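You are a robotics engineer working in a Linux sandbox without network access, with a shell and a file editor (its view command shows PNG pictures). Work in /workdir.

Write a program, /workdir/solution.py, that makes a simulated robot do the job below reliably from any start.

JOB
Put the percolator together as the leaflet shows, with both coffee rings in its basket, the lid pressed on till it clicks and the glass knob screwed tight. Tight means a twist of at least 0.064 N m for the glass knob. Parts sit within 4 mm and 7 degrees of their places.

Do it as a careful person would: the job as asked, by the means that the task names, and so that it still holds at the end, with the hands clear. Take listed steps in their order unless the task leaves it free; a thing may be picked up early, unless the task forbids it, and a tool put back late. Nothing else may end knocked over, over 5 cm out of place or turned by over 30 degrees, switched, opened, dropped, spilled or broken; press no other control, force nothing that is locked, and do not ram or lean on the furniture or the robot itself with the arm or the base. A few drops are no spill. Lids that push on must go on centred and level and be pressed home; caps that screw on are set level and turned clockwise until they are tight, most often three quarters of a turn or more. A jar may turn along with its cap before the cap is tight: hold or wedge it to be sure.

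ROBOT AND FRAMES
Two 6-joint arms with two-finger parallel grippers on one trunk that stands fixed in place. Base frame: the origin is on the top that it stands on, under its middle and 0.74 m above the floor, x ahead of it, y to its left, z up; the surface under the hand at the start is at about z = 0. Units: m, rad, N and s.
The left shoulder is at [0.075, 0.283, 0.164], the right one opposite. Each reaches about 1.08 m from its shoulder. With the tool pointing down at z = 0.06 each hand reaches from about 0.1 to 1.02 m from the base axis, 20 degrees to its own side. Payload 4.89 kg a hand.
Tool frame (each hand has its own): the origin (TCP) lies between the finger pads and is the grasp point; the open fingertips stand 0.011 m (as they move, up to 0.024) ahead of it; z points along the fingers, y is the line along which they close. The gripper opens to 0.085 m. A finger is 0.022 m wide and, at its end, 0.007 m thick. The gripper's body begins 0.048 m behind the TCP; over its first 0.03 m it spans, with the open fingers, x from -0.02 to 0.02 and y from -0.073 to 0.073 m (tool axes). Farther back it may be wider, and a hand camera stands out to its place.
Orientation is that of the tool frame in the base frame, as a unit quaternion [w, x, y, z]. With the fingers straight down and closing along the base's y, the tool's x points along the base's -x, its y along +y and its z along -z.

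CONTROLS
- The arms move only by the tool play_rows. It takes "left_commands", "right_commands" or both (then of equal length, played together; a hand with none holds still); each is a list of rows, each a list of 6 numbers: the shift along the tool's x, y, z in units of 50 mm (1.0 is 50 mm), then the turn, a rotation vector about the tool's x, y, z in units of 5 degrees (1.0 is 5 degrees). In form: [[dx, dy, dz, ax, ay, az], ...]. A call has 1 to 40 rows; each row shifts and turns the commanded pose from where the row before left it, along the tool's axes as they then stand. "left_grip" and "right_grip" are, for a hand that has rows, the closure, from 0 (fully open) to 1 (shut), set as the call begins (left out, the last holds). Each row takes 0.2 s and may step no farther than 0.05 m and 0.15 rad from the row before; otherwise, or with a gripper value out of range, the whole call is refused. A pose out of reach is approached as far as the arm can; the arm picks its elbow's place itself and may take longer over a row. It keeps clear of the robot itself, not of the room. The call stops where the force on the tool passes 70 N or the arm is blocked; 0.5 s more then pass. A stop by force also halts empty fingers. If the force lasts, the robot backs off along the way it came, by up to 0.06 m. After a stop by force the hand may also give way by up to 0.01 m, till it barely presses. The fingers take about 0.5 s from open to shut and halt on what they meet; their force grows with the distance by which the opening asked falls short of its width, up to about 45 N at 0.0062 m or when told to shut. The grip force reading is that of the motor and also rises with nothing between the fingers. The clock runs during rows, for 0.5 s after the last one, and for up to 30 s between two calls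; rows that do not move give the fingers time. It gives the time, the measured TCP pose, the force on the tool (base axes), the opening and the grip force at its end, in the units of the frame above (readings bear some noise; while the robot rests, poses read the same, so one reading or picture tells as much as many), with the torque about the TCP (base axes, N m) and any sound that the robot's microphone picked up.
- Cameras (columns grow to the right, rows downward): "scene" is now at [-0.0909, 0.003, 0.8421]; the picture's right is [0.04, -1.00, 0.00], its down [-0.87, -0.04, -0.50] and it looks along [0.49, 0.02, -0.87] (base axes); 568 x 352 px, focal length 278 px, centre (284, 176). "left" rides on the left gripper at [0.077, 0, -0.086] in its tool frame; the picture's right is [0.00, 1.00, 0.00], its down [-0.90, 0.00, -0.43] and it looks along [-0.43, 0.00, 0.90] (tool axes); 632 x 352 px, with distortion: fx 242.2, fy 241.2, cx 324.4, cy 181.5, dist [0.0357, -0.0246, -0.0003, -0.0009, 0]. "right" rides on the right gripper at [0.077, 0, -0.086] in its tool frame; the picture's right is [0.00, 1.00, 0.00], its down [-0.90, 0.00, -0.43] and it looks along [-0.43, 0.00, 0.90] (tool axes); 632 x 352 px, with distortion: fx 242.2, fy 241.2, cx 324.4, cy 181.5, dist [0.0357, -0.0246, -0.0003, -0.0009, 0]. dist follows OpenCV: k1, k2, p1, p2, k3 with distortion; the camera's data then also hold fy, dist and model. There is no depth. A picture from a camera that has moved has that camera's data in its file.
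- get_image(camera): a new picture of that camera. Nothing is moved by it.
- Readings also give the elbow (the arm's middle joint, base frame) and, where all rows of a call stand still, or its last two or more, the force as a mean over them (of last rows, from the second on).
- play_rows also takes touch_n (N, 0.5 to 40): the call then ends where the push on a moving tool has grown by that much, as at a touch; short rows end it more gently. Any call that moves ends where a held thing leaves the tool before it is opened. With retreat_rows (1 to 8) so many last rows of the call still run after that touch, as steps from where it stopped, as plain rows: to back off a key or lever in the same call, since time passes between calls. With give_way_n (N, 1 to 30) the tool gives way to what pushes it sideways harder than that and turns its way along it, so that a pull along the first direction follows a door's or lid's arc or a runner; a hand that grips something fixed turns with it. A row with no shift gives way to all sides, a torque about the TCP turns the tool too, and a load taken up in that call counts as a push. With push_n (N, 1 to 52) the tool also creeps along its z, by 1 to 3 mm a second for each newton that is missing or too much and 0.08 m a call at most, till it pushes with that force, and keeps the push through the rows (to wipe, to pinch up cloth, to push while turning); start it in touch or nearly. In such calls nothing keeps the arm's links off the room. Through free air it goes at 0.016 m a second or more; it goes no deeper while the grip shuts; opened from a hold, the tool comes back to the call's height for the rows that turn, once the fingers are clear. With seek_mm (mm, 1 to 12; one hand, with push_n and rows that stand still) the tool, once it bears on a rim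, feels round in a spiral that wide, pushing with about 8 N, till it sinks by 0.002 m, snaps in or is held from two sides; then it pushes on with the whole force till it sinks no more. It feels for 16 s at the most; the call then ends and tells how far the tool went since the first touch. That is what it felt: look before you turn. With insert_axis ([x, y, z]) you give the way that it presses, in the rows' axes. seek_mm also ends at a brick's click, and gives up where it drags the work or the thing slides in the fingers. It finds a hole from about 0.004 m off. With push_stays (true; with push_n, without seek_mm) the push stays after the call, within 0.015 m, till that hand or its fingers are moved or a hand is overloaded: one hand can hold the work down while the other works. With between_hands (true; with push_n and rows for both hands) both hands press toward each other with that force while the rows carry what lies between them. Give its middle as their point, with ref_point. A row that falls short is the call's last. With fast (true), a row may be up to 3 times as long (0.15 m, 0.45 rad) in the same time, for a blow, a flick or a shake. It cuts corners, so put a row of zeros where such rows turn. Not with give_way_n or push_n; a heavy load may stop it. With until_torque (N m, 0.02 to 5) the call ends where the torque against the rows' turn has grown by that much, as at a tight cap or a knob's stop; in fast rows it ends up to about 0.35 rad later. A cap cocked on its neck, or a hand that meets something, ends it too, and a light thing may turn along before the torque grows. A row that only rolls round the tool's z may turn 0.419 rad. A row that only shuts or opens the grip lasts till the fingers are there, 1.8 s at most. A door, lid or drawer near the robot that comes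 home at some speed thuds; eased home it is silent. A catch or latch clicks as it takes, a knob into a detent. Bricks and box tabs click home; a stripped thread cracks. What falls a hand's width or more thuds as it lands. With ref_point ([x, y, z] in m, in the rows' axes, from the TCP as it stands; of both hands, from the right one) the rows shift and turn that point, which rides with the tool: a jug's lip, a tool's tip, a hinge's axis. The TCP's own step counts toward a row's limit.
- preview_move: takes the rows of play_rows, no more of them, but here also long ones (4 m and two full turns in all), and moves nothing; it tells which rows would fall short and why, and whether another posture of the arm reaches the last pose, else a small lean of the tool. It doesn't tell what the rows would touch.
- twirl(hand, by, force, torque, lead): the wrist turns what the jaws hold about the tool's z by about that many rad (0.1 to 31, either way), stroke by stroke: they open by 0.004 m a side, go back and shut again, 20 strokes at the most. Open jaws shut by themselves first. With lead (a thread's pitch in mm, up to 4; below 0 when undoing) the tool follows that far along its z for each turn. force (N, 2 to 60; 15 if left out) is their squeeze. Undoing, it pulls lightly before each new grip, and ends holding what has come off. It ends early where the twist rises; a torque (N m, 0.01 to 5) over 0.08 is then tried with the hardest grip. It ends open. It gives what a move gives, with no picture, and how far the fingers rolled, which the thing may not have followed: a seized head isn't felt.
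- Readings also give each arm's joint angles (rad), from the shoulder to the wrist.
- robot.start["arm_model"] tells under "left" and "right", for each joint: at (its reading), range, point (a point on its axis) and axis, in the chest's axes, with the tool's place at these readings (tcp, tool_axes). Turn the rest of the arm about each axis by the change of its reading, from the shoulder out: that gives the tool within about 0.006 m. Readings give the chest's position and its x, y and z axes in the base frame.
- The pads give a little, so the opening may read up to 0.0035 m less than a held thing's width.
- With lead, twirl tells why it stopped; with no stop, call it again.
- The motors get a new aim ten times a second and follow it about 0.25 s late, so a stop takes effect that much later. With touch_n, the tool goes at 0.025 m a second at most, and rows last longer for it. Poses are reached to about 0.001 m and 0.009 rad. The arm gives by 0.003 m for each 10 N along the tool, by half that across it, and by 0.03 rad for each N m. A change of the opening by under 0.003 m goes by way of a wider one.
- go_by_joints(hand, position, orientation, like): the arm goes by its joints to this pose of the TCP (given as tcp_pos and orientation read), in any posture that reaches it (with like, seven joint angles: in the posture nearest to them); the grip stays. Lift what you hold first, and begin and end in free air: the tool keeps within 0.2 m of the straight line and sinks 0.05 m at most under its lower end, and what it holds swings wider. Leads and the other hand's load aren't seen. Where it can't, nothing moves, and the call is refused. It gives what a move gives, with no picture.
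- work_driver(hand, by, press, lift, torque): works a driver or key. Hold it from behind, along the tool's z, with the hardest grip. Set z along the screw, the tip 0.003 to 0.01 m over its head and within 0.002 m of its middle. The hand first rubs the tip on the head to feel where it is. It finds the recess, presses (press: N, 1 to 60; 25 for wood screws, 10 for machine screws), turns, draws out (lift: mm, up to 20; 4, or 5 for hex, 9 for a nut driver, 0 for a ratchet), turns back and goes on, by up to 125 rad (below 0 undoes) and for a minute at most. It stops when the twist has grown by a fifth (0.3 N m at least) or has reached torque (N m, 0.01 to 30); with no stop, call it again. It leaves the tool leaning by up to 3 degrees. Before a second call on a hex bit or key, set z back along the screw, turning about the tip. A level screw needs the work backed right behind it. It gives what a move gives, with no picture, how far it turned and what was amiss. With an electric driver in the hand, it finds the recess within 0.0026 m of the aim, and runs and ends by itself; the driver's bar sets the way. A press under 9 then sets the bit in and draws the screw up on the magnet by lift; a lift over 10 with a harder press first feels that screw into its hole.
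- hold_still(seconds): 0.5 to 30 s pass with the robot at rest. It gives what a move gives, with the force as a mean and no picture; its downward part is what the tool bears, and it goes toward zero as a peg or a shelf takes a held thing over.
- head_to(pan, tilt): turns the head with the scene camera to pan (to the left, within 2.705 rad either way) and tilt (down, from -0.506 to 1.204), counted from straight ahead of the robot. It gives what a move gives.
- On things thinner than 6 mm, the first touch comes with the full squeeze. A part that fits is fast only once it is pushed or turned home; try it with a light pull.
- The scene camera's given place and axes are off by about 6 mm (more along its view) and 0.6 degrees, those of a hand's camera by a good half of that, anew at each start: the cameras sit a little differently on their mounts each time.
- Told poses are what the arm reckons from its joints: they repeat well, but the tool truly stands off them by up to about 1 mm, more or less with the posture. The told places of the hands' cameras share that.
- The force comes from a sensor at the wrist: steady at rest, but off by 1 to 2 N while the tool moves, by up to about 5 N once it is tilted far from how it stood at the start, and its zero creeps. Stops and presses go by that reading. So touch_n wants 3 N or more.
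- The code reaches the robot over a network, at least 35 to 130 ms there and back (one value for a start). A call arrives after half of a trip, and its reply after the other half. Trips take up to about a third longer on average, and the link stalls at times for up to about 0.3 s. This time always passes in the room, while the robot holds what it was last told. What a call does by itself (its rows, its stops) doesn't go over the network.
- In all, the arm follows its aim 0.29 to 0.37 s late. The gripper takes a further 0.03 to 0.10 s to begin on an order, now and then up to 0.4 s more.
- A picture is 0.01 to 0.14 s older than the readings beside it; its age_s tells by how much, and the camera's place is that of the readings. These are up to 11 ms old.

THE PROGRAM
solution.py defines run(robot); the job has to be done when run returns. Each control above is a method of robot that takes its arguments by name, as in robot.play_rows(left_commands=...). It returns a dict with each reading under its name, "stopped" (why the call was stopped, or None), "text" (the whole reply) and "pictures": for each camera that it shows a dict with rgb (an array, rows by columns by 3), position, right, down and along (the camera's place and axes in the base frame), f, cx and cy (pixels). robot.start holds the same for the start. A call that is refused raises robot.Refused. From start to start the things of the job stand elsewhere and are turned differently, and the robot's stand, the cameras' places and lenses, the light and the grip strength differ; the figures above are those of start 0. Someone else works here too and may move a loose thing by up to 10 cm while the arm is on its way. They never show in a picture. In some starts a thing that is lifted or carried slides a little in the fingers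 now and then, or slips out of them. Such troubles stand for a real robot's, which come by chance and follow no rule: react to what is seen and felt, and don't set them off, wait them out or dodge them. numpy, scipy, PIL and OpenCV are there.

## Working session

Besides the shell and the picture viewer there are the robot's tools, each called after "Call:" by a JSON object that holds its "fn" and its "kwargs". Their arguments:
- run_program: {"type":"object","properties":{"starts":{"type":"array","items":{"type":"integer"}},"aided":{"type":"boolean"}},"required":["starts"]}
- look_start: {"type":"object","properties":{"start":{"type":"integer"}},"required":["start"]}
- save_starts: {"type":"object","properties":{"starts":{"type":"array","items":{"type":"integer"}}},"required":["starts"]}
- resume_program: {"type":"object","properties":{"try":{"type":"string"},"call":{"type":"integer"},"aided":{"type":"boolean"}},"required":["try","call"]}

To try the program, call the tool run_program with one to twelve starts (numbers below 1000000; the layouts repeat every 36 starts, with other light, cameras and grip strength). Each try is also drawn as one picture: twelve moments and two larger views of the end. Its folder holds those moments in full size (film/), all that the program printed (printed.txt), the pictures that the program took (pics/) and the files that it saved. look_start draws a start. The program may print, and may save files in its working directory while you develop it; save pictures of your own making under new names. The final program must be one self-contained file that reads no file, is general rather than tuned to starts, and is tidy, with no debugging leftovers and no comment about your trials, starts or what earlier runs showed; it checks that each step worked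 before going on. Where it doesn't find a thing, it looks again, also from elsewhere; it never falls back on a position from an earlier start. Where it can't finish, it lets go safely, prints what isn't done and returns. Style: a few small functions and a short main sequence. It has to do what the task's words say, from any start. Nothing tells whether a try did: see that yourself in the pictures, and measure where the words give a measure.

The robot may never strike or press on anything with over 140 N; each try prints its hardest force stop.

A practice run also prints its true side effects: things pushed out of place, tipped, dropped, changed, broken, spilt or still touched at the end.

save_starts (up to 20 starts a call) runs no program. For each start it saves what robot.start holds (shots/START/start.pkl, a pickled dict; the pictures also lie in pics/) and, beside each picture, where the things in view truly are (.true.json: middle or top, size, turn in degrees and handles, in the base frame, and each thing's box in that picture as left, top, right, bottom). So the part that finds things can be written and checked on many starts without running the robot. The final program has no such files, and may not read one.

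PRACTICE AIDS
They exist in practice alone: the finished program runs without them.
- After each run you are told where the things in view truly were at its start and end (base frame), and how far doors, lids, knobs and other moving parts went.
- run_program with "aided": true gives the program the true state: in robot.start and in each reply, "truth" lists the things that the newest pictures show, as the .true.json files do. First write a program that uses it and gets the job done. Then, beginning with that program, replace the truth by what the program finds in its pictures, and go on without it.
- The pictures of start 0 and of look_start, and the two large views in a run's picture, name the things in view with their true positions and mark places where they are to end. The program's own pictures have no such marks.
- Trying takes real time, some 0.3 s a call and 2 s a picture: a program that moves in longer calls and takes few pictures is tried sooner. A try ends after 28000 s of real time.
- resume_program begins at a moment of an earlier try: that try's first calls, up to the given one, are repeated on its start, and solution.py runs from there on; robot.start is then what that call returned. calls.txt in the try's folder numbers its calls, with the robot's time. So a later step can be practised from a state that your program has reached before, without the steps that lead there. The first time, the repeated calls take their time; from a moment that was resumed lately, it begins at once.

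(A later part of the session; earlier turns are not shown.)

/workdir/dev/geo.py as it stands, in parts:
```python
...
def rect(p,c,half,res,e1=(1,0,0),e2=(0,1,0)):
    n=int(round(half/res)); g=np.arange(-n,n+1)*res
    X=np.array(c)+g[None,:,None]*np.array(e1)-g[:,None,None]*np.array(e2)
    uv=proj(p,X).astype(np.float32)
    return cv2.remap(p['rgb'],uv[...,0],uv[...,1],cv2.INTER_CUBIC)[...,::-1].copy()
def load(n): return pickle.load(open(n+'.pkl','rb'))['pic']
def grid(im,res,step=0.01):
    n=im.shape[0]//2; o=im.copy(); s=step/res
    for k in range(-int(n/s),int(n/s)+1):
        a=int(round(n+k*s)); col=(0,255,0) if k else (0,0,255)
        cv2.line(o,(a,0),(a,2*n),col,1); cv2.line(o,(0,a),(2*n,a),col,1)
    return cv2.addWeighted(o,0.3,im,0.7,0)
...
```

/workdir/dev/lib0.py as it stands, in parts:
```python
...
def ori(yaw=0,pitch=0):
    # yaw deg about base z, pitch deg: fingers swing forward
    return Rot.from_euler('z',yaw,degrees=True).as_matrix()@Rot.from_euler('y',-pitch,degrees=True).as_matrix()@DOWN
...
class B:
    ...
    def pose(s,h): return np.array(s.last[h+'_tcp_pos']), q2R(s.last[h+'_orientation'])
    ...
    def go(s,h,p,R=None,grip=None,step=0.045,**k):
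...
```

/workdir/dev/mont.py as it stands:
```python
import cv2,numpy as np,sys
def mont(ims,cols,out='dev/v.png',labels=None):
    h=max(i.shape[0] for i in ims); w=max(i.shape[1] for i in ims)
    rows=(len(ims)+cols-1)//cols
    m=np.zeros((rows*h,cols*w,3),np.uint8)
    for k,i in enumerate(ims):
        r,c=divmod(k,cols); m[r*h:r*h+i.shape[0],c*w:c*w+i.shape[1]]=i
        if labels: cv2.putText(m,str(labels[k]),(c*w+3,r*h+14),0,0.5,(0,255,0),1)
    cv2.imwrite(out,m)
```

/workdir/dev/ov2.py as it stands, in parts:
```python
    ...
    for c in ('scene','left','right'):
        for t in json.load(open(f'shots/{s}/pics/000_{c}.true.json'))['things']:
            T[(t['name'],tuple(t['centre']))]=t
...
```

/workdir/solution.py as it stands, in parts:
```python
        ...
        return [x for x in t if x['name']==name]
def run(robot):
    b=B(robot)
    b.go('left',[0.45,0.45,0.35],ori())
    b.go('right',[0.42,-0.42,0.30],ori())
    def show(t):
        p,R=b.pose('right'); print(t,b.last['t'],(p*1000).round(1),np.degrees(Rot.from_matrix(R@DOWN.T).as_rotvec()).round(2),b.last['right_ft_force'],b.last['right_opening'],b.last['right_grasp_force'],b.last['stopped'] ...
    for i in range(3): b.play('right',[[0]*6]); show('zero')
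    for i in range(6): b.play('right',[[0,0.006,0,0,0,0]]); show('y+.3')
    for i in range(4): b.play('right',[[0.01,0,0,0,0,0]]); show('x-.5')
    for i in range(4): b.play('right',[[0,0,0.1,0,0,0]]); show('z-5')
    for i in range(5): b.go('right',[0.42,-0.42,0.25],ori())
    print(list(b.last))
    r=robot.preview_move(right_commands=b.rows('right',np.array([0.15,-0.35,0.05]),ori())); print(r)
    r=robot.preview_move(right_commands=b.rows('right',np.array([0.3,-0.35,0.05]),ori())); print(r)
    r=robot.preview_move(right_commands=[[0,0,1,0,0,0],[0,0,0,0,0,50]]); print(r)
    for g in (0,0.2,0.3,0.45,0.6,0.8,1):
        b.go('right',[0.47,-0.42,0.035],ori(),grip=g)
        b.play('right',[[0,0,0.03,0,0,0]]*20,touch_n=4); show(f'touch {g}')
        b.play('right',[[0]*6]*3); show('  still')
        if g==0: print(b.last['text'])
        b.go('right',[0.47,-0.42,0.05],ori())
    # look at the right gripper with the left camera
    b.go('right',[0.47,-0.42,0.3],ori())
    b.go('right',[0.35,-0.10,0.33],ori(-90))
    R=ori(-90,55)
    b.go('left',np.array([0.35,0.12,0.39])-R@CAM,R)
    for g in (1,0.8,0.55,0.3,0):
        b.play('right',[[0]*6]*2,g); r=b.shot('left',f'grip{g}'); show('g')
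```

Call:
{"fn": "run_program", "kwargs": {"starts": [0], "aided": true}}

```text
start 0: the program ran to its end; ended at 86 s after 68 calls; force stops 0; side effects: none; picture: runs/006_start0/film.png
truly, at the start (base frame, m): percolator pot middle [0.324, 0.0, 0.08], turned 176.0 degrees; pump stem middle [0.236, 0.218, 0.084], turned -51.0 degrees; coffee basket middle [0.526, 0.391, 0.027], turned 126.0 degrees; coffee filter ring middle [0.379, 0.289, 0.011], turned -6.0 degrees; coffee filter ring middle [0.363, 0.408, 0.011], turned 131.0 degrees; spreader plate middle [0.233, -0.173, 0.011], turned 100.0 degrees; percolator lid middle [0.353, -0.285, 0.019], turned -84.0 degrees; glass knob middle [0.486, -0.155, 0.016], turned -150.0 degrees; percolator leaflet middle [0.65, 0.0, 0.133], turned -84.0 degrees
truly, at the end (base frame, m): percolator pot middle [0.324, 0.0, 0.08], turned 176.0 degrees; pump stem middle [0.236, 0.218, 0.084], turned -51.0 degrees; coffee basket middle [0.526, 0.391, 0.027], turned 126.0 degrees; coffee filter ring middle [0.379, 0.289, 0.011], turned -6.0 degrees; coffee filter ring middle [0.363, 0.408, 0.011], turned 131.0 degrees; spreader plate middle [0.233, -0.173, 0.011], turned 100.0 degrees; percolator lid middle [0.353, -0.285, 0.019], turned -84.0 degrees; glass knob middle [0.486, -0.155, 0.016], turned -150.0 degrees; percolator leaflet middle [0.65, 0.0, 0.133], turned -84.0 degrees
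 the tool got
  still 52.2 [ 470.2 -420.2   21.6] [0.   0.11 0.  ] [0.4, 0.0, 0.4] 0.0472 0.0 None
go right [ 0.47 -0.42  0.05] err [-0.3  0.3 -0.2] [0. 0. 0.] None [0.6, 0.0, 0.0] 0.0472 []
go right [ 0.47  -0.42   0.035] err [ 0.   0.2 -0.1] [ 0.11  0.11 -0.11] None [0.4, 0.4, 0.5] 0.0339 []
touch 0.6 56.8 [ 470.2 -419.8   23.3] [0.   0.11 0.  ] [0.6, 0.5, 0.4] 0.0339 0.0 stopped in row 10 (right hand): the force on the tool changed by as much as was asked; the commanded pose now lies on the row's line, as far along as the tool got
  still 58.1 [ 470.2 -419.8   23.3] [0.   0.11 0.  ] [0.3, 0.3, 0.5] 0.0339 0.0 None
go right [ 0.47 -0.42  0.05] err [0.  0.2 0.3] [0. 0. 0.] None [1.0, 0.4, -0.2] 0.0339 []
go right [ 0.47  -0.42   0.035] err [-0.6 -0.1 -0.5] [0.11 0.11 0.  ] None [0.6, 0.0, 0.6] 0.0172 []
touch 0.8 62.3 [ 470.1 -420.    24.3] [0.   0.11 0.  ] [0.3, -0.2, 0.7] 0.0172 0.1 stopped in row 9 (right hand): the force on the tool changed by as much as was asked; the commanded pose now lies on the row's line, as far along as the tool got
  still 63.6 [ 470.1 -420.1   24.3] [0.   0.11 0.  ] [0.3, -0.1, 0.6] 0.0172 0.0 None
go right [ 0.47 -0.42  0.05] err [-0.7 -0.2 -0.3] [ 0.   -0.23  0.  ] None [0.7, 0.1, 0.0] 0.0172 []
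go right [ 0.47  -0.42   0.035] err [ 0.7 -0.2  0.2] [-0.11 -0.23  0.  ] None [0.1, 0.2, 0.6] 0.0 []
touch 1 68.6 [ 470.5 -420.3   23.8] [-0.11 -0.23  0.  ] [0.8, 0.1, 1.0] 0.0 34.2 stopped in row 10 (right hand): the force on the tool changed by as much as was asked; the commanded pose now lies on the row's line, as far along as the tool got
  still 69.9 [ 470.5 -420.2   23.8] [-0.11 -0.23  0.  ] [0.5, 0.2, 0.9] 0.0 33.7 None
go right [ 0.47 -0.42  0.05] err [-0.1  0.1  0.3] [-0.11  0.34  0.  ] None [0.1, 0.0, 0.0] 0.0 []
go right [ 0.47 -0.42  0.3 ] err [-0.6 -0.8 -0.2] [ 0.34 -0.11  0.  ] None [0.3, 0.3, 0.1] 0.0 []
go right [ 0.35 -0.1   0.33] err [-0.5 -0.5 -0.9] [-0.08 -0.24 -0.  ] None [0.7, -0.2, 0.8] 0.0 []
go left [0.35   0.0054 0.4037] err [-1.2 -0.5  0.4] [ 0.17 -0.18 -0.18] None [2.4, -1.5, 4.0] 0.085 []
g 80.3 [ 349.4 -100.6  329.2] [  0.13   0.   -89.92] [0.9, 0.4, 0.3] 0.0 34.2 None
g 81.7 [ 349.4 -100.6  329.2] [  0.13   0.   -89.92] [0.5, 0.5, 0.0] 0.0168 0.0 None
g 83.1 [ 349.4 -100.6  329.2] [  0.13   0.   -89.92] [0.4, 0.3, 0.1] 0.0378 0.1 None
g 84.5 [ 349.4 -100.6  329.1] [  0.13   0.   -89.92] [1.0, 0.4, 0.5] 0.0601 0.1 None
g 86.0 [ 349.4 -100.6  329.1] [  0.13   0.   -89.92] [0.7, 0.5, 0.4] 0.0846 0.0 None
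```

```bash
cd /workdir; head -c 9000 runs/006_start0/printed.txt
```

```text
go left [0.45 0.45 0.35] err [ 0.  -0.2 -0.4] [-0.23 -0.23  0.  ] None [0.4, 0.1, -0.2] 0.085 []
go right [ 0.42 -0.42  0.3 ] err [0.2 0.8 0. ] [ 0.23 -0.11  0.  ] None [0.6, 0.4, 0.1] 0.085 []
zero 5.1 [ 420.6 -419.   300.2] [0. 0. 0.] [0.5, 0.9, 0.1] 0.085 0.1 None
zero 5.9 [ 420.6 -419.   300.2] [0. 0. 0.] [0.5, 0.8, 0.2] 0.085 0.1 None
zero 6.8 [ 420.6 -419.   300.2] [0. 0. 0.] [0.4, 0.8, 0.1] 0.085 0.2 None
y+.3 7.7 [ 420.6 -419.   300.2] [0. 0. 0.] [0.4, 0.8, 0.4] 0.085 0.1 None
y+.3 8.6 [ 420.6 -419.   300.2] [0. 0. 0.] [0.7, 0.4, -0.1] 0.085 0.1 None
y+.3 9.5 [ 420.6 -419.   300.2] [0. 0. 0.] [0.8, 0.7, 0.0] 0.085 0.0 None
y+.3 10.4 [ 420.5 -418.2  300. ] [0. 0. 0.] [0.5, 0.4, -0.2] 0.085 0.1 None
y+.3 11.3 [ 420.5 -418.2  300.1] [0. 0. 0.] [0.4, 0.3, -0.3] 0.085 0.0 None
y+.3 12.3 [ 420.5 -418.2  300. ] [0. 0. 0.] [0.5, 0.5, -0.3] 0.085 0.0 None
x-.5 13.2 [ 419.3 -418.   300. ] [0. 0. 0.] [0.8, 0.6, 0.3] 0.085 0.1 None
x-.5 14.1 [ 419.3 -418.   300. ] [0. 0. 0.] [0.2, 0.2, 0.3] 0.085 0.0 None
x-.5 15.0 [ 418.4 -418.2  299.9] [0. 0. 0.] [1.0, 0.6, 0.4] 0.085 0.1 None
x-.5 15.9 [ 418.4 -418.2  299.9] [0. 0. 0.] [0.9, 0.4, 0.1] 0.085 0.1 None
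z-5 16.8 [ 418.6 -418.1  295.4] [0. 0. 0.] [0.4, 0.1, 0.4] 0.085 0.1 None
z-5 17.7 [ 418.5 -418.2  290.2] [0. 0. 0.] [-0.2, 0.0, 0.8] 0.085 0.0 None
z-5 18.6 [ 418.5 -418.2  284.4] [0. 0. 0.] [0.5, 0.5, 0.6] 0.085 0.1 None
z-5 19.5 [ 418.5 -418.2  279.8] [0. 0. 0.] [-0.1, -0.3, 0.7] 0.085 0.0 None
go right [ 0.42 -0.42  0.25] err [-0.5 -0.1  0.2] [0. 0. 0.] None [0.7, -0.7, 0.2] 0.085 []
go right [ 0.42 -0.42  0.25] err [0.4 1.2 0.3] [0. 0. 0.] None [0.5, 0.2, 0.5] 0.085 []
go right [ 0.42 -0.42  0.25] err [-0.6 -0.3 -0.9] [0. 0. 0.] None [0.1, -0.1, 0.3] 0.085 []
go right [ 0.42 -0.42  0.25] err [ 0.4 -0.4  0.2] [0. 0. 0.] None [0.4, 0.0, 0.5] 0.085 []
go right [ 0.42 -0.42  0.25] err [ 0.4 -0.5  0.1] [0. 0. 0.] None [0.2, 0.0, 0.2] 0.085 []
['stopped', 'text', 't', 'left_tcp_pos', 'left_orientation', 'left_ft_force', 'left_wrist_torque', 'left_opening', 'left_grasp_force', 'left_joint angles', 'left_elbow', 'right_tcp_pos', 'right_orientation', 'right_ft_force', 'right_wrist_torque', 'right_opening', 'right_grasp_force', 'right_joint angles', 'right_elbow', "right joints allow a turn about the tool's z of", 'chest position', 'chest axes', 'head pan, tilt', 'truth', 'pictures']
{'stopped': None, 'text': "right hand would fall short: row 6, 7, 8 (row 6: the arm would meet the robot's body; short by 0.043 m and 0.0 rad; no clear posture reaches the last pose from here)", 'right hand would fall short': "row 6, 7, 8 (row 6: the arm would meet the robot's body; short by 0.043 m and 0.0 rad; no clear posture reaches the last pose from here)", 'truth': [{'name': 'percolator pot', 'centre': [0.324, 0.0, 0.08], 'size': [0.188, 0.125, 0.16], 'yaw': 176.0, 'tilt': 0, 'foot_top_z': [0.0, 0.16]}, {'name': 'pump stem', 'centre': [0.236, 0.218, 0.084], 'size': [0.08, 0.08, 0.168], 'yaw':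 -51.0, 'tilt': 0, 'foot_top_z': [0.0, 0.168]}, {'name': 'coffee basket', 'centre': [0.526, 0.391, 0.027], 'size': [0.079, 0.079, 0.054], 'yaw': 126.0, 'tilt': 0, 'foot_top_z': [0.0, 0.054]}, {'name': 'coffee filter ring', 'centre': [0.379, 0.289, 0.011], 'size': [0.06, 0.057, 0.022], 'yaw': -6.0, 'tilt': 0, 'foot_top_z': [0.0, 0.022]}, {'name': 'coffee filter ring', 'centre': [0.363, 0.408, 0.011], 'size': [0.06, 0.057, 0.022], 'yaw': 131.0, 'tilt': 0, 'foot_top_z': [0.0, 0.022]}, {'name': 'spreader plate', 'centre': [0.233, -0.173, 0.011], 'size': [0.08, 0.08, 0.022], 'yaw': 100.0, 'tilt': 0, 'foot_top_z': [0.0, 0.022]}, {'name': 'percolator lid', 'centre': [0.353, -0.285, 0.019], 'size': [0.103, 0.103, 0.038], 'yaw': -84.0, 'tilt': 0, 'foot_top_z': [0.0, 0.038]}, {'name': 'glass knob', 'centre': [0.486, -0.155, 0.016], 'size': [0.032, 0.032, 0.032], 'yaw': -150.0, 'tilt': 0, 'foot_top_z': [0.0, 0.033]}], 'pictures': {}}
{'stopped': None, 'text': 'every row is in reach', 'every row is in reach': '', 'truth': [{'name': 'percolator pot', 'centre': [0.324, 0.0, 0.08], 'size': [0.188, 0.125, 0.16], 'yaw': 176.0, 'tilt': 0, 'foot_top_z': [0.0, 0.16]}, {'name': 'pump stem', 'centre': [0.236, 0.218, 0.084], 'size': [0.08, 0.08, 0.168], 'yaw': -51.0, 'tilt': 0, 'foot_top_z': [0.0, 0.168]}, {'name': 'coffee basket', 'centre': [0.526, 0.391, 0.027], 'size': [0.079, 0.079, 0.054], 'yaw': 126.0, 'tilt': 0, 'foot_top_z': [0.0, 0.054]}, {'name': 'coffee filter ring', 'centre': [0.379, 0.289, 0.011], 'size': [0.06, 0.057, 0.022], 'yaw': -6.0, 'tilt': 0, 'foot_top_z': [0.0, 0.022]}, {'name': 'coffee filter ring', 'centre': [0.363, 0.408, 0.011], 'size': [0.06, 0.057, 0.022], 'yaw': 131.0, 'tilt': 0, 'foot_top_z': [0.0, 0.022]}, {'name': 'spreader plate', 'centre': [0.233, -0.173, 0.011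], 'size': [0.08, 0.08, 0.022], 'yaw': 100.0, 'tilt': 0, 'foot_top_z': [0.0, 0.022]}, {'name': 'percolator lid', 'centre': [0.353, -0.285, 0.019], 'size': [0.103, 0.103, 0.038], 'yaw': -84.0, 'tilt': 0, 'foot_top_z': [0.0, 0.038]}, {'name': 'glass knob', 'centre': [0.486, -0.155, 0.016], 'size': [0.032, 0.032, 0.032], 'yaw': -150.0, 'tilt': 0, 'foot_top_z': [0.0, 0.033]}], 'pictures': {}}
{'stopped': None, 'text': 'right hand would fall short: row 2 (row 2: joint 6 at its end (1 is at the shoulder); short by 0.002 m and 0.925 rad; another posture of the arm reaches the last pose)', 'right hand would fall short': 'row 2 (row 2: joint 6 at its end (1 is at the shoulder); short by 0.002 m and 0.925 rad; another posture of the arm reaches the last pose)', 'truth': [{'name': 'percolator pot', 'centre': [0.324, 0.0, 0.08], 'size': [0.188, 0.125, 0.16], 'yaw': 176.0, 'tilt': 0, 'foot_top_z': [0.0, 0.16]}, {'name': 'pump stem', 'centre': [0.236, 0.218, 0.084], 'size': [0.08, 0.08, 0.168], 'yaw': -51.0, 'tilt': 0, 'foot_top_z': [0.0, 0.168]}, {'name': 'coffee basket', 'centre': [0.526, 0.391, 0.027], 'size': [0.079, 0.079, 0.054], 'yaw': 126.0, 'tilt': 0, 'foot_top_z': [0.0, 0.054]}, {'name': 'coffee filter ring', 'centre': [0.379, 0.289, 0.011], 'size': [0.06, 0.057, 0.022], 'yaw': -6.0, 'tilt': 0, 'foot_top_z': [0.0, 0.022]}, {'name': 'coffee filter ring', 'centre': [0.363, 0.408, 0.011], 'size': [0.06, 0.057, 0.022], 'yaw': 131.0, 'tilt': 0, 'foot_top_z': [0.0, 0.022]}, {'name': 'spreader plate', 'centre': [0.233, -0.173, 0.011], 'size': [0.08, 0.08, 0.022], 'yaw': 100.0, 'tilt': 0, 'foot_top_z': [0.0, 0.022]}, {'name': 'percolator lid', 'centre': [0.353, -0.285, 0.019], 'size': [0.103, 0.103, 0.038], 'yaw': -84.0, 'tilt': 0, 'foot_top_z': [0.0, 0.038]}, {'name': 'glass knob',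 'centre': [0.486, -0.155, 0.016], 'size': [0.032, 0.032, 0.032], 'yaw': -150.0, 'tilt': 0, 'foot_top_z': [0.0, 0.033]}], 'pictures': {}}
go right [ 0.47  -0.42   0.035] err [-0.9  0.2  0.3] [0.   0.23 0.  ] None [0.0, 0.1, 0.5] 0.085 []
touch 0 30.3 [ 469.5 -419.9   11. ] [0. 0. 0.] [0.2, 0.4, 1.1] 0.085 0.4 stopped in row 18 (right hand): the force on the tool changed by as much as was asked; the commanded pose now lies on the row's line, as far along as the tool got
  still 31.6 [ 469.5 -419.9   11. ] [0. 0. 0.] [0.3, 0.5, 0.9] 0.085 0.1 None
t: 31.6
left_tcp_pos: [0.45, 0.4498, 0.3495]
left_orientation: [0.0, 0.0, 1.0, 0.0]
left_ft_force: [0.2, 0.1, -0.3]
left_mean force: [0.07, 0.32, -0.02]
left_wrist_torque: [-0.02, 0.02, 0.0]
left_opening: 0.085
left_grasp_force: 0.0
left_joint angles: [-0.426, -0.297, 0.0, 1.813, 1.517, 1.571, -0.426]
left_elbow: [-0.0498, 0.3619, 0.5709]
right_tcp_pos: [0.4695, -0.4199, 0.011]
right_orientation: [0.0, 0.0, 1.0, 0.0]
right_ft_force: [0.3, 0.5, 0.9]
right_mean force: [0.37, 0.45, 0.73]
right_wrist_torque: [-0.08, 0.01, 0.01]
right_opening: 0.085
right_grasp_force: 0.1
right_joint angles: [-0.333, 0.176, 0.0, 2.393, 2.569, 1.571, -0.332]
right_elbow: [0.1329, -0.438, 0.5819]
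right joints allow a turn about the tool's z of: [3.316, -2.618]
chest position: [0.0, 0.0, 0.164]
chest axes: [[1.0, 0.0, 0.0], [0.0, 1.0, 0.0], [0.0, 0.0, 1.0]]
head pan, tilt: [0.044, 1.052]
go right [ 0.47 -0.42  0.05] err [-0.1  0.2 -0.5] [ 0.   -0.11  0.  ] None [0.2, 0.4, 0.0] 0.085 []
go right [ 0.47  -0.42   0.035] err [0.1 0.3 0.6] [0. 0. 0.] None [0.2, 0.4, 0.5] 0.0679 []
touch 0.2 37.5 [ 470.2 -419.6   17. ] [0. 0. 0.] [0.2, 0.4, 1.3] 0.0679 0.2 stopped in row 14 (right hand): the force on the tool changed by as much as was asked; the commanded pose now lies on the row's line, as far along as the tool got
  still 38.8 [ 470.2 -419.6   17. ] [0. 0. 0.] [0.2, 0.1, 1.2] 0.0679 0.0 None
go right [ 0.47 -0.42  0.05] err [-0.3 -0.4  0.1] [ 0.   -0.11  0.  ] None [0.4, 0.3, 0.1] 0.0679 []
go right [ 0.47  -0.42   0.035] err [ 0.2 -0.2 -0.6] [0.   0.11 0.  ] None [0.7, 0.5, 0.7] 0.0601 []
touch 0.3 44.4 [ 470.4 -420.    19. ] [ 0.    0.11 -0.11] [0.1, 0.3, 1.4] 0.0601 0.0 stopped in row 13 (right hand): the force on the tool changed by as much as was asked; the commanded pose now lies on the row's line, as far along as the tool got
  still 45.7 [ 470.4 -420.    19. ] [ 
```

```bash
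cd /workdir
python3 -c "
import sys; sys.path.insert(0,'dev')
from mont import *; from geo import *
d='runs/006_start0/'
ims=[grid(rect(load(d+f'grip{g}'),(0.3494,-0.1006,0.3292+0.03),0.075,0.0004,(1,0,0),(0,0,1)),0.0004) for g in (1,0.8,0.55,0.3)]
mont(ims,4)
"
```

```text
(no output)
```

View /workdir/dev/v.png

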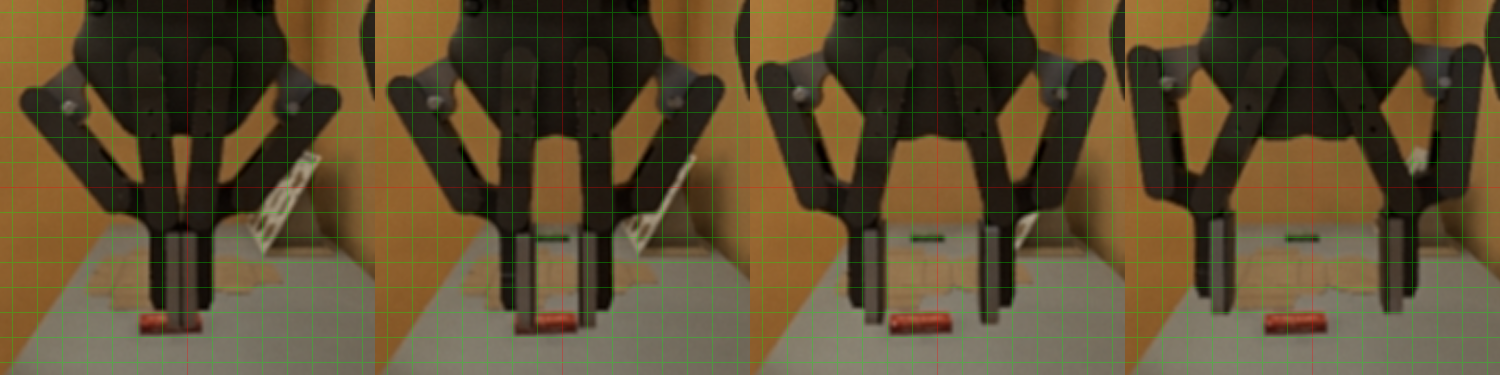

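```bash
cd /workdir; python3 - <<'E'
import json,pickle
P=[]
for s in range(36):
    T={}
    for c in ('scene','left','right'):
        for t in json.load(open(f'shots/{s}/pics/000_{c}.true.json'))['things']:
            T[(t['name'],tuple(t['centre']))]=t
    for t in T.values():
        if 'leaflet' in t['name'] or t['name'] in('iron bar','napkin holder'): continue
        P.append((s,t['name'].split()[-1],t['centre'][0],t['centre'][1]))
open('dev/e4.py','w').write('P='+repr(P)+'''
def run(robot):
    b=B(robot)
    base={'left':np.array([0.06,0.42]),'right':np.array([0.06,-0.42])}
    Z=dict(pot=0.15,stem=0.165,spring=0.032,basket=0.06,ring=0.03,plate=0.034,lid=0.05,knob=0.035)
    def prev(h,x,y,z,dyaw):
        p,R=b.pose(h); sg=1 if h=='left' else -1
        d0=p[:2]-base[h]; d1=np.array([x,y])-base[h]
        a0,a1=np.arctan2(d0[1],d0[0]),np.arctan2(d1[1],d1[0]); r0,r1=np.hypot(*d0),np.hypot(*d1)
        yaw=np.degrees(a1+sg*np.arcsin(min(1,0.133/r1)))+dyaw
        poses=[(np.array([*(base[h]+(r0+(r1-r0)*t)*np.array([np.cos(a0+(a1-a0)*t),np.sin(a0+(a1-a0)*t)])),0.3]),ori(yaw*t)) for t in np.linspace(0,1,7)[1:]]
        poses.append((np.array([x,y,z]),ori(yaw)))
        rows=[]
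        for q,Q in poses:
            rows.append([float(v) for v in (*(R.T@(q-p)/0.05),*(np.degrees(Rot.from_matrix(R.T@Q).as_rotvec())/5))]); p,R=q,Q
        return robot.preview_move(**{h+'_commands':rows})['text']
    out=[]
    for h in ('left','right'):
        o='right' if h=='left' else 'left'; sg=1 if h=='left' else -1
        b.go(o,[0.42,-sg*0.70,0.4],ori()); b.go(h,[0.5,sg*0.35,0.3],ori())
        for s,n,x,y in P:
            r=np.hypot(*(np.array([x,y])-base[h])); ro=np.hypot(*(np.array([x,y])-base[o]))
            if 0.33<r<0.5 and x>0.2: continue
            if r>0.5 and 0.33<ro<0.5 and x>0.2 and n!='pot': continue
            for dy in (0,90,-90,170):
                t=prev(h,x,y,Z[n],dy)
                out.append((h,s,n,x,y,dy,t))
                if t.startswith('every'): break
        b.go(h,[0.5,sg*0.5,0.4],ori())
    pickle.dump(out,open('reach.pkl','wb'))
''')
E
cat dev/lib0.py dev/e4.py > solution.py
```

```text
(no output)
```

Call:
{"fn": "run_program", "kwargs": {"starts": [0]}}

```text
start 0: the program ran to its end; ended at 107 s after 818 calls; force stops 0; side effects: none; picture: runs/007_start0/film.png
truly, at the start (base frame, m): percolator pot middle [0.324, 0.0, 0.08], turned 176.0 degrees; pump stem middle [0.236, 0.218, 0.084], turned -51.0 degrees; coffee basket middle [0.526, 0.391, 0.027], turned 126.0 degrees; coffee filter ring middle [0.379, 0.289, 0.011], turned -6.0 degrees; coffee filter ring middle [0.363, 0.408, 0.011], turned 131.0 degrees; spreader plate middle [0.233, -0.173, 0.011], turned 100.0 degrees; percolator lid middle [0.353, -0.285, 0.019], turned -84.0 degrees; glass knob middle [0.486, -0.155, 0.016], turned -150.0 degrees; percolator leaflet middle [0.65, 0.0, 0.133], turned -84.0 degrees
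truly, at the end (base frame, m): percolator pot middle [0.324, 0.0, 0.08], turned 176.0 degrees; pump stem middle [0.236, 0.218, 0.084], turned -51.0 degrees; coffee basket middle [0.526, 0.391, 0.027], turned 126.0 degrees; coffee filter ring middle [0.379, 0.289, 0.011], turned -6.0 degrees; coffee filter ring middle [0.363, 0.408, 0.011], turned 131.0 degrees; spreader plate middle [0.233, -0.173, 0.011], turned 100.0 degrees; percolator lid middle [0.353, -0.285, 0.019], turned -84.0 degrees; glass knob middle [0.486, -0.155, 0.016], turned -150.0 degrees; iron bar middle [0.3, 0.765, 0.012], turned -2.0 degrees; holder leaflet middle [0.599, 0.92, 0.133], turned -90.0 degrees
go right [ 0.42 -0.7   0.4 ] err [-0.3 -0.2 -0.2] [ 0.23 -0.11  0.  ] None [-0.1, 0.7, -0.1] 0.085 []
go left [0.5  0.35 0.3 ] err [-0.1  0.7 -0.3] [-0.11 -0.23  0.  ] None [0.6, -0.1, 0.5] 0.085 []
go left [0.5 0.5 0.4] err [ 0.5 -0.7  0.3] [ 0.11  0.11 -0.11] None [0.4, 0.0, -0.5] 0.085 []
go left [0.42 0.7  0.4 ] err [ 0.5 -1.2  0.3] [0.34 0.23 0.  ] None [0.2, 0.2, -0.3] 0.085 []
go right [ 0.5  -0.35  0.3 ] err [-0.1  1.  -0.4] [-0.23  0.11  0.  ] None [0.3, -0.5, 0.6] 0.085 []
go right [ 0.5 -0.5  0.4] err [-0.3 -1.6 -0.7] [ 0.46 -0.23  0.  ] None [0.5, 0.4, -0.2] 0.085 []
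```

```bash
cd /workdir; python3 - <<'E'
import pickle,numpy as np,collections,cv2,glob
o=pickle.load(open(glob.glob('runs/*/reach.pkl')[-1],'rb'))
D=collections.defaultdict(dict)
for h,s,n,x,y,dy,t in o: D[(s,n,x,y)][h]=(dy,t)
im=np.full((600,1000,3),255,np.uint8)
P=lambda x,y:(int(500-y*800),int(520-x*800))
for k,v in D.items():
    ok={h:a[1].startswith('every') for h,a in v.items()}
    for h,g in ok.items():
        c=P(k[2],k[3]); cv2.circle(im,(c[0]+(-4 if h=='left' else 4),c[1]),4,((0,180,0) if v[h][0]==0 else (255,0,0)) if g else (0,0,255),-1)
    if not any(ok.values()): print(k,{h:a[1][27:170] for h,a in v.items()})
for p in ((0,0),(0.06,0.42),(0.06,-0.42)): cv2.circle(im,P(*p),40,(0,0,0),2); cv2.circle(im,P(*p),160,(200,200,200),1)
cv2.imwrite('dev/v.png',im)
E
```

```text
(1, 'spring', 0.254, 0.422) {'left': " row 7 (row 7: the arm would meet the robot's body; short by 0.073 m and 0.0 rad; no clear posture reaches the last pose from here; it does wit", 'right': ': row 6, 7 (row 6: the arm would meet the other arm; short by 0.114 m and 0.454 rad; no clear posture reaches the last pose from here)'}
(1, 'plate', 0.181, -0.293) {'left': ' row 6, 7 (row 6: the arm would meet the other arm; short by 0.115 m and 0.209 rad; no clear posture reaches the last pose from here)', 'right': ": row 7 (row 7: the arm would meet the robot's body; short by 0.112 m and 0.0 rad; no clear posture reaches the last pose from here; it does wi"}
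(2, 'ring', 0.25, 0.313) {'left': " row 7 (row 7: the arm would meet the robot's body; short by 0.028 m and 0.0 rad; no clear posture reaches the last pose from here; it does wit", 'right': ': row 6, 7 (row 6: the arm would meet the other arm; short by 0.062 m and 0.297 rad; no clear posture reaches the last pose from here)'}
(3, 'ring', 0.2, 0.361) {'left': " row 7 (row 7: the arm would meet the robot's body; short by 0.198 m and 0.0 rad; no clear posture reaches the last pose from here; it does wit", 'right': ': row 6, 7 (row 6: the arm would meet the other arm; short by 0.13 m and 0.541 rad; no clear posture reaches the last pose from here)'}
(3, 'knob', 0.194, -0.226) {'left': ' row 6, 7 (row 6: the arm would meet the other arm; short by 0.063 m and 0.14 rad; no clear posture reaches the last pose from here; it does wi', 'right': ": row 7 (row 7: the arm would meet the robot's body; short by 0.01 m and 0.0 rad; no clear posture reaches the last pose from here; it does wit"}
(4, 'knob', 0.083, -0.188) {'left': ' row 6, 7 (row 6: the arm would meet the other arm; short by 0.082 m and 0.157 rad; another posture of the arm reaches the last pose)', 'right': ": row 7 (row 7: the arm would meet the robot's body; short by 0.013 m and 0.0 rad; no clear posture reaches the last pose from here; it does wi"}
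(5, 'ring', 0.093, 0.262) {'left': " row 7 (row 7: the arm would meet the robot's body; short by 0.179 m and 0.0 rad; no clear posture reaches the last pose from here; it does wit", 'right': ': row 5, 6, 7 (row 5: the arm would meet the other arm; short by 0.012 m and 0.052 rad; no clear posture reaches the last pose from here)'}
(5, 'plate', 0.227, -0.293) {'left': ' row 6, 7 (row 6: the arm would meet the other arm; short by 0.075 m and 0.157 rad; no clear posture reaches the last pose from here)', 'right': ": row 7 (row 7: the arm would meet the robot's body; short by 0.032 m and 0.0 rad; no clear posture reaches the last pose from here; it does wi"}
(6, 'ring', 0.227, 0.474) {'left': " row 6, 7 (row 6: the arm would meet the robot's body; short by 0.004 m and 0.052 rad; no clear posture reaches the last pose from here; it doe", 'right': ': row 6, 7 (row 6: joint 3 at its end (1 is at the shoulder); short by 0.173 m and 0.628 rad; no clear posture reaches the last pose from here)'}
(7, 'plate', 0.185, -0.265) {'left': ' row 6, 7 (row 6: the arm would meet the other arm; short by 0.098 m and 0.209 rad; no clear posture reaches the last pose from here)', 'right': ": row 7 (row 7: the arm would meet the robot's body; short by 0.039 m and 0.0 rad; no clear posture reaches the last pose from here; it does wi"}
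(7, 'knob', 0.259, -0.446) {'left': ' row 6, 7 (row 6: the arm would meet the other arm; short by 0.12 m and 0.192 rad; no clear posture reaches the last pose from here)', 'right': ": row 7 (row 7: the arm would meet the robot's body; short by 0.036 m and 0.0 rad; no clear posture reaches the last pose from here; it does wi"}
(8, 'basket', 0.218, 0.389) {'left': " row 7 (row 7: the arm would meet the robot's body; short by 0.148 m and 0.0 rad; no clear posture reaches the last pose from here; it does wit", 'right': ': row 6, 7 (row 6: the arm would meet the other arm; short by 0.129 m and 0.524 rad; no clear posture reaches the last pose from here)'}
(9, 'spring', 0.268, 0.436) {'left': " row 7 (row 7: the arm would meet the robot's body; short by 0.032 m and 0.0 rad; no clear posture reaches the last pose from here; it does wit", 'right': ': row 6, 7 (row 6: the arm would meet the other arm; short by 0.106 m and 0.419 rad; no clear posture reaches the last pose from here)'}
(9, 'ring', 0.246, 0.341) {'left': " row 7 (row 7: the arm would meet the robot's body; short by 0.038 m and 0.0 rad; no clear posture reaches the last pose from here; it does wit", 'right': ': row 6, 7 (row 6: the arm would meet the other arm; short by 0.081 m and 0.367 rad; no clear posture reaches the last pose from here)'}
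(9, 'ring', 0.245, 0.525) {'left': " row 7 (row 7: the arm would meet the robot's body; short by 0.032 m and 0.0 rad; another posture of the arm reaches the last pose)", 'right': ': row 5, 6, 7 (row 5: joint 3 at its end (1 is at the shoulder); short by 0.076 m and 0.279 rad; no clear posture reaches the last pose from he'}
(10, 'plate', 0.232, -0.273) {'left': ' row 6, 7 (row 6: the arm would meet the other arm; short by 0.061 m and 0.14 rad; no clear posture reaches the last pose from here; it does wi', 'right': ": row 7 (row 7: the arm would meet the robot's body; short by 0.019 m and 0.0 rad; no clear posture reaches the last pose from here; it does wi"}
(11, 'lid', 0.122, -0.226) {'left': ' row 6, 7 (row 6: the arm would meet the other arm; short by 0.116 m and 0.227 rad; no clear posture reaches the last pose from here; it does w', 'right': ": row 7 (row 7: the arm would meet the robot's body; short by 0.02 m and 0.0 rad; no clear posture reaches the last pose from here; it does wit"}
(12, 'ring', 0.248, 0.272) {'left': " row 7 (row 7: the arm would meet the robot's body; short by 0.008 m and 0.0 rad; no clear posture reaches the last pose from here; it does wit", 'right': ': row 6, 7 (row 6: the arm would meet the other arm; short by 0.045 m and 0.227 rad; no clear posture reaches the last pose from here)'}
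(12, 'ring', 0.14, 0.283) {'left': " row 7 (row 7: the arm would meet the robot's body; short by 0.186 m and 0.0 rad; no clear posture reaches the last pose from here; it does wit", 'right': ': row 6, 7 (row 6: the arm would meet the other arm; short by 0.144 m and 0.646 rad; no clear posture reaches the last pose from here)'}
(12, 'plate', 0.213, -0.268) {'left': ' row 6, 7 (row 6: the arm would meet the other arm; short by 0.076 m and 0.157 rad; no clear posture reaches the last pose from here; it does w', 'right': ": row 7 (row 7: the arm would meet the robot's body; short by 0.028 m and 0.0 rad; no clear posture reaches the last pose from here; it does wi"}
(13, 'basket', 0.251, 0.387) {'left': " row 7 (row 7: the arm would meet the robot's body; short by 0.045 m and 0.0 rad; no clear posture reaches the last pose from here; it does wit", 'right': ': row 6, 7 (row 6: the arm would meet the other arm; short by 0.101 m and 0.419 rad; no clear posture reaches the last pose from here)'}
(14, 'ring', 0.243, 0.443) {'left': " row 7 (row 7: the arm would meet the robot's body; short by 0.1 m and 0.0 rad; no clear posture reaches the last pose from here; it does with ", 'right': ': row 6, 7 (row 6: the arm would meet the other arm; short by 0.132 m and 0.506 rad; no clear posture reaches the last pose from here)'}
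(15, 'plate', 0.138, -0.281) {'left': ' row 6, 7 (row 6: the arm would meet the other arm; short by 0.146 m and 0.262 rad; no clear posture reaches the last pose from here)', 'right': ": row 7 (row 7: the arm would meet the robot's body; short by 0.179 m and 0.0 rad; no clear posture reaches the last pose from here; it does wi"}
(16, 'basket', 0.081, 0.234) {'left': " row 7 (row 7: the arm would meet the robot's body; short by 0.063 m and 0.0 rad; no clear posture reaches the last pose from here; it does wit", 'right': ': row 5, 6, 7 (row 5: the arm would meet the other arm; short by 0.004 m and 0.017 rad; no clear posture reaches the last pose from here; it do'}
(16, 'plate', 0.186, -0.246) {'left': ' row 6, 7 (row 6: the arm would meet the other arm; short by 0.084 m and 0.192 rad; no clear posture reaches the last pose from here)', 'right': ": row 7 (row 7: the arm would meet the robot's body; short by 0.029 m and 0.0 rad; no clear posture reaches the last pose from here; it does wi"}
(17, 'ring', 0.186, 0.36) {'left': " row 7 (row 7: the arm would meet the robot's body; short by 0.215 m and 0.0 rad; no clear posture reaches the last pose from here)", 'right': ': row 6, 7 (row 6: the arm would meet the other arm; short by 0.142 m and 0.593 rad; no clear posture reaches the last pose from here)'}
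(18, 'ring', 0.096, 0.263) {'left': " row 7 (row 7: the arm would meet the robot's body; short by 0.179 m and 0.0 rad; no clear posture reaches the last pose from here; it does wit", 'right': ': row 5, 6, 7 (row 5: the arm would meet the other arm; short by 0.01 m and 0.052 rad; no clear posture reaches the last pose from here)'}
(18, 'plate', 0.189, -0.248) {'left': ' row 6, 7 (row 6: the arm would meet the other arm; short by 0.083 m and 0.175 rad; no clear posture reaches the last pose from here)', 'right': ": row 7 (row 7: the arm would meet the robot's body; short by 0.029 m and 0.0 rad; no clear posture reaches the last pose from here; it does wi"}
(18, 'knob', 0.235, -0.43) {'left': ' row 6, 7 (row 6: the arm would meet the other arm; short by 0.135 m and 0.209 rad; no clear posture reaches the last pose from here)', 'right': ": row 7 (row 7: the arm would meet the robot's body; short by 0.11 m and 0.0 rad; no clear posture reaches the last pose from here; it does wit"}
(19, 'knob', 0.159, -0.229) {'left': ' row 6, 7 (row 6: the arm would meet the other arm; short by 0.091 m and 0.192 rad; no clear posture reaches the last pose from here)', 'right': ": row 7 (row 7: the arm would meet the robot's body; short by 0.028 m and 0.0 rad; no clear posture reaches the last pose from here; it does wi"}
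(20, 'knob', 0.223, -0.328) {'left': ' row 6, 7 (row 6: the arm would meet the other arm; short by 0.094 m and 0.192 rad; no clear posture reaches the last pose from here)', 'right': ": row 7 (row 7: the arm would meet the robot's body; short by 0.091 m and 0.0 rad; no clear posture reaches the last pose from here; it does wi"}
(21, 'ring', 0.219, 0.356) {'left': " row 7 (row 7: the arm would meet the robot's body; short by 0.117 m and 0.0 rad; no clear posture reaches the last pose from here; it does wit", 'right': ': row 6, 7 (row 6: the arm would meet the other arm; short by 0.112 m and 0.471 rad; no clear posture reaches the last pose from here)'}
(21, 'plate', 0.233, -0.309) {'left': ' row 6, 7 (row 6: the arm would meet the other arm; short by 0.077 m and 0.14 rad; no clear posture reaches the last pose from here)', 'right': ": row 7 (row 7: the arm would meet the robot's body; short by 0.035 m and 0.0 rad; no clear posture reaches the last pose from here; it does wi"}
(22, 'ring', 0.271, 0.459) {'left': " row 7 (row 7: the arm would meet the robot's body; short by 0.031 m and 0.0 rad; no clear posture reaches the last pose from here; it does wit", 'right': ': row 6, 7 (row 6: joint 3 at its end (1 is at the shoulder); short by 0.149 m and 0.559 rad; no clear posture reaches the last pose from here)'}
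(23, 'ring', 0.229, 0.331) {'left': " row 7 (row 7: the arm would meet the robot's body; short by 0.084 m and 0.0 rad; no clear posture reaches the last pose from here; it does wit", 'right': ': row 6, 7 (row 6: the arm would meet the other arm; short by 0.09 m and 0.401 rad; no clear posture reaches the last pose from here)'}
(23, 'ring', 0.225, 0.438) {'left': " row 7 (row 7: the arm would meet the robot's body; short by 0.157 m and 0.0 rad; no clear posture reaches the last pose from here; it does wit", 'right': ': row 6, 7 (row 6: the arm would meet the other arm; short by 0.146 m and 0.559 rad; no clear posture reaches the last pose from here)'}
(24, 'knob', 0.052, -0.243) {'left': ' row 5, 6, 7 (row 5: the arm would meet the other arm; short by 0.029 m and 0.052 rad; no clear posture reaches the last pose from here; it doe', 'right': ": row 7 (row 7: the arm would meet the robot's body; short by 0.109 m and 0.0 rad; no clear posture reaches the last pose from here; it does wi"}
(25, 'ring', 0.287, 0.35) {'left': " row 7 (row 7: the arm would meet the robot's body; short by 0.01 m and 0.0 rad; no clear posture reaches the last pose from here; it does with", 'right': ': row 6, 7 (row 6: the arm would meet the other arm; short by 0.051 m and 0.227 rad; no clear posture reaches the last pose from here; it does '}
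(26, 'ring', 0.084, 0.214) {'left': " row 7 (row 7: the arm would meet the robot's body; short by 0.035 m and 0.0 rad; no clear posture reaches the last pose from here; it does wit", 'right': ': row 6, 7 (row 6: the arm would meet the other arm; short by 0.127 m and 0.628 rad; no clear posture reaches the last pose from here; it does '}
(26, 'knob', 0.249, -0.398) {'left': ' row 6, 7 (row 6: the arm would meet the other arm; short by 0.109 m and 0.192 rad; no clear posture reaches the last pose from here)', 'right': ": row 7 (row 7: the arm would meet the robot's body; short by 0.083 m and 0.0 rad; no clear posture reaches the last pose from here; it does wi"}
(27, 'ring', 0.3, 0.437) {'left': " row 7 (row 7: the arm would meet the robot's body; short by 0.007 m and 0.0 rad; no clear posture reaches the last pose from here; it does wit", 'right': ': row 6, 7 (row 6: joint 3 at its end (1 is at the shoulder); short by 0.116 m and 0.454 rad; no clear posture reaches the last pose from here;'}
(27, 'plate', 0.227, -0.402) {'left': ' row 6, 7 (row 6: the arm would meet the other arm; short by 0.13 m and 0.209 rad; no clear posture reaches the last pose from here)', 'right': ": row 7 (row 7: the arm would meet the robot's body; short by 0.119 m and 0.0 rad; no clear posture reaches the last pose from here; it does wi"}
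(29, 'ring', 0.241, 0.298) {'left': " row 7 (row 7: the arm would meet the robot's body; short by 0.028 m and 0.0 rad; no clear posture reaches the last pose from here; it does wit", 'right': ': row 6, 7 (row 6: the arm would meet the other arm; short by 0.064 m and 0.297 rad; no clear posture reaches the last pose from here)'}
(30, 'basket', 0.2, 0.378) {'left': " row 7 (row 7: the arm would meet the robot's body; short by 0.177 m and 0.0 rad; no clear posture reaches the last pose from here; it does wit", 'right': ': row 6, 7 (row 6: the arm would meet the other arm; short by 0.139 m and 0.559 rad; no clear posture reaches the last pose from here)'}
(31, 'ring', 0.072, 0.193) {'left': " row 7 (row 7: the arm would meet the robot's body; short by 0.02 m and 0.0 rad; no clear posture reaches the last pose from here; it does with", 'right': ': row 6, 7 (row 6: the arm would meet the other arm; short by 0.092 m and 0.471 rad; another posture of the arm reaches the last pose)'}
(31, 'ring', 0.232, 0.378) {'left': " row 7 (row 7: the arm would meet the robot's body; short by 0.111 m and 0.0 rad; no clear posture reaches the last pose from here; it does wit", 'right': ': row 6, 7 (row 6: the arm would meet the other arm; short by 0.112 m and 0.471 rad; no clear posture reaches the last pose from here)'}
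(32, 'ring', 0.225, 0.418) {'left': " row 7 (row 7: the arm would meet the robot's body; short by 0.163 m and 0.0 rad; no clear posture reaches the last pose from here; it does wit", 'right': ': row 6, 7 (row 6: the arm would meet the other arm; short by 0.137 m and 0.541 rad; no clear posture reaches the last pose from here)'}
(32, 'lid', 0.075, -0.285) {'left': ' row 5, 6, 7 (row 5: the arm would meet the other arm; short by 0.036 m and 0.07 rad; no clear posture reaches the last pose from here; it does', 'right': ": row 7 (row 7: the arm would meet the robot's body; short by 0.197 m and 0.0 rad; no clear posture reaches the last pose from here)"}
(33, 'ring', 0.19, 0.294) {'left': " row 7 (row 7: the arm would meet the robot's body; short by 0.105 m and 0.0 rad; no clear posture reaches the last pose from here; it does wit", 'right': ': row 6, 7 (row 6: the arm would meet the other arm; short by 0.107 m and 0.489 rad; no clear posture reaches the last pose from here)'}
(34, 'ring', 0.111, 0.219) {'left': " row 7 (row 7: the arm would meet the robot's body; short by 0.035 m and 0.0 rad; no clear posture reaches the last pose from here; it does wit", 'right': ': row 6, 7 (row 6: the arm would meet the other arm; short by 0.114 m and 0.559 rad; no clear posture reaches the last pose from here; it does '}
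(34, 'knob', 0.157, -0.231) {'left': ' row 6, 7 (row 6: the arm would meet the other arm; short by 0.094 m and 0.209 rad; no clear posture reaches the last pose from here)', 'right': ": row 7 (row 7: the arm would meet the robot's body; short by 0.029 m and 0.0 rad; no clear posture reaches the last pose from here; it does wi"}
```

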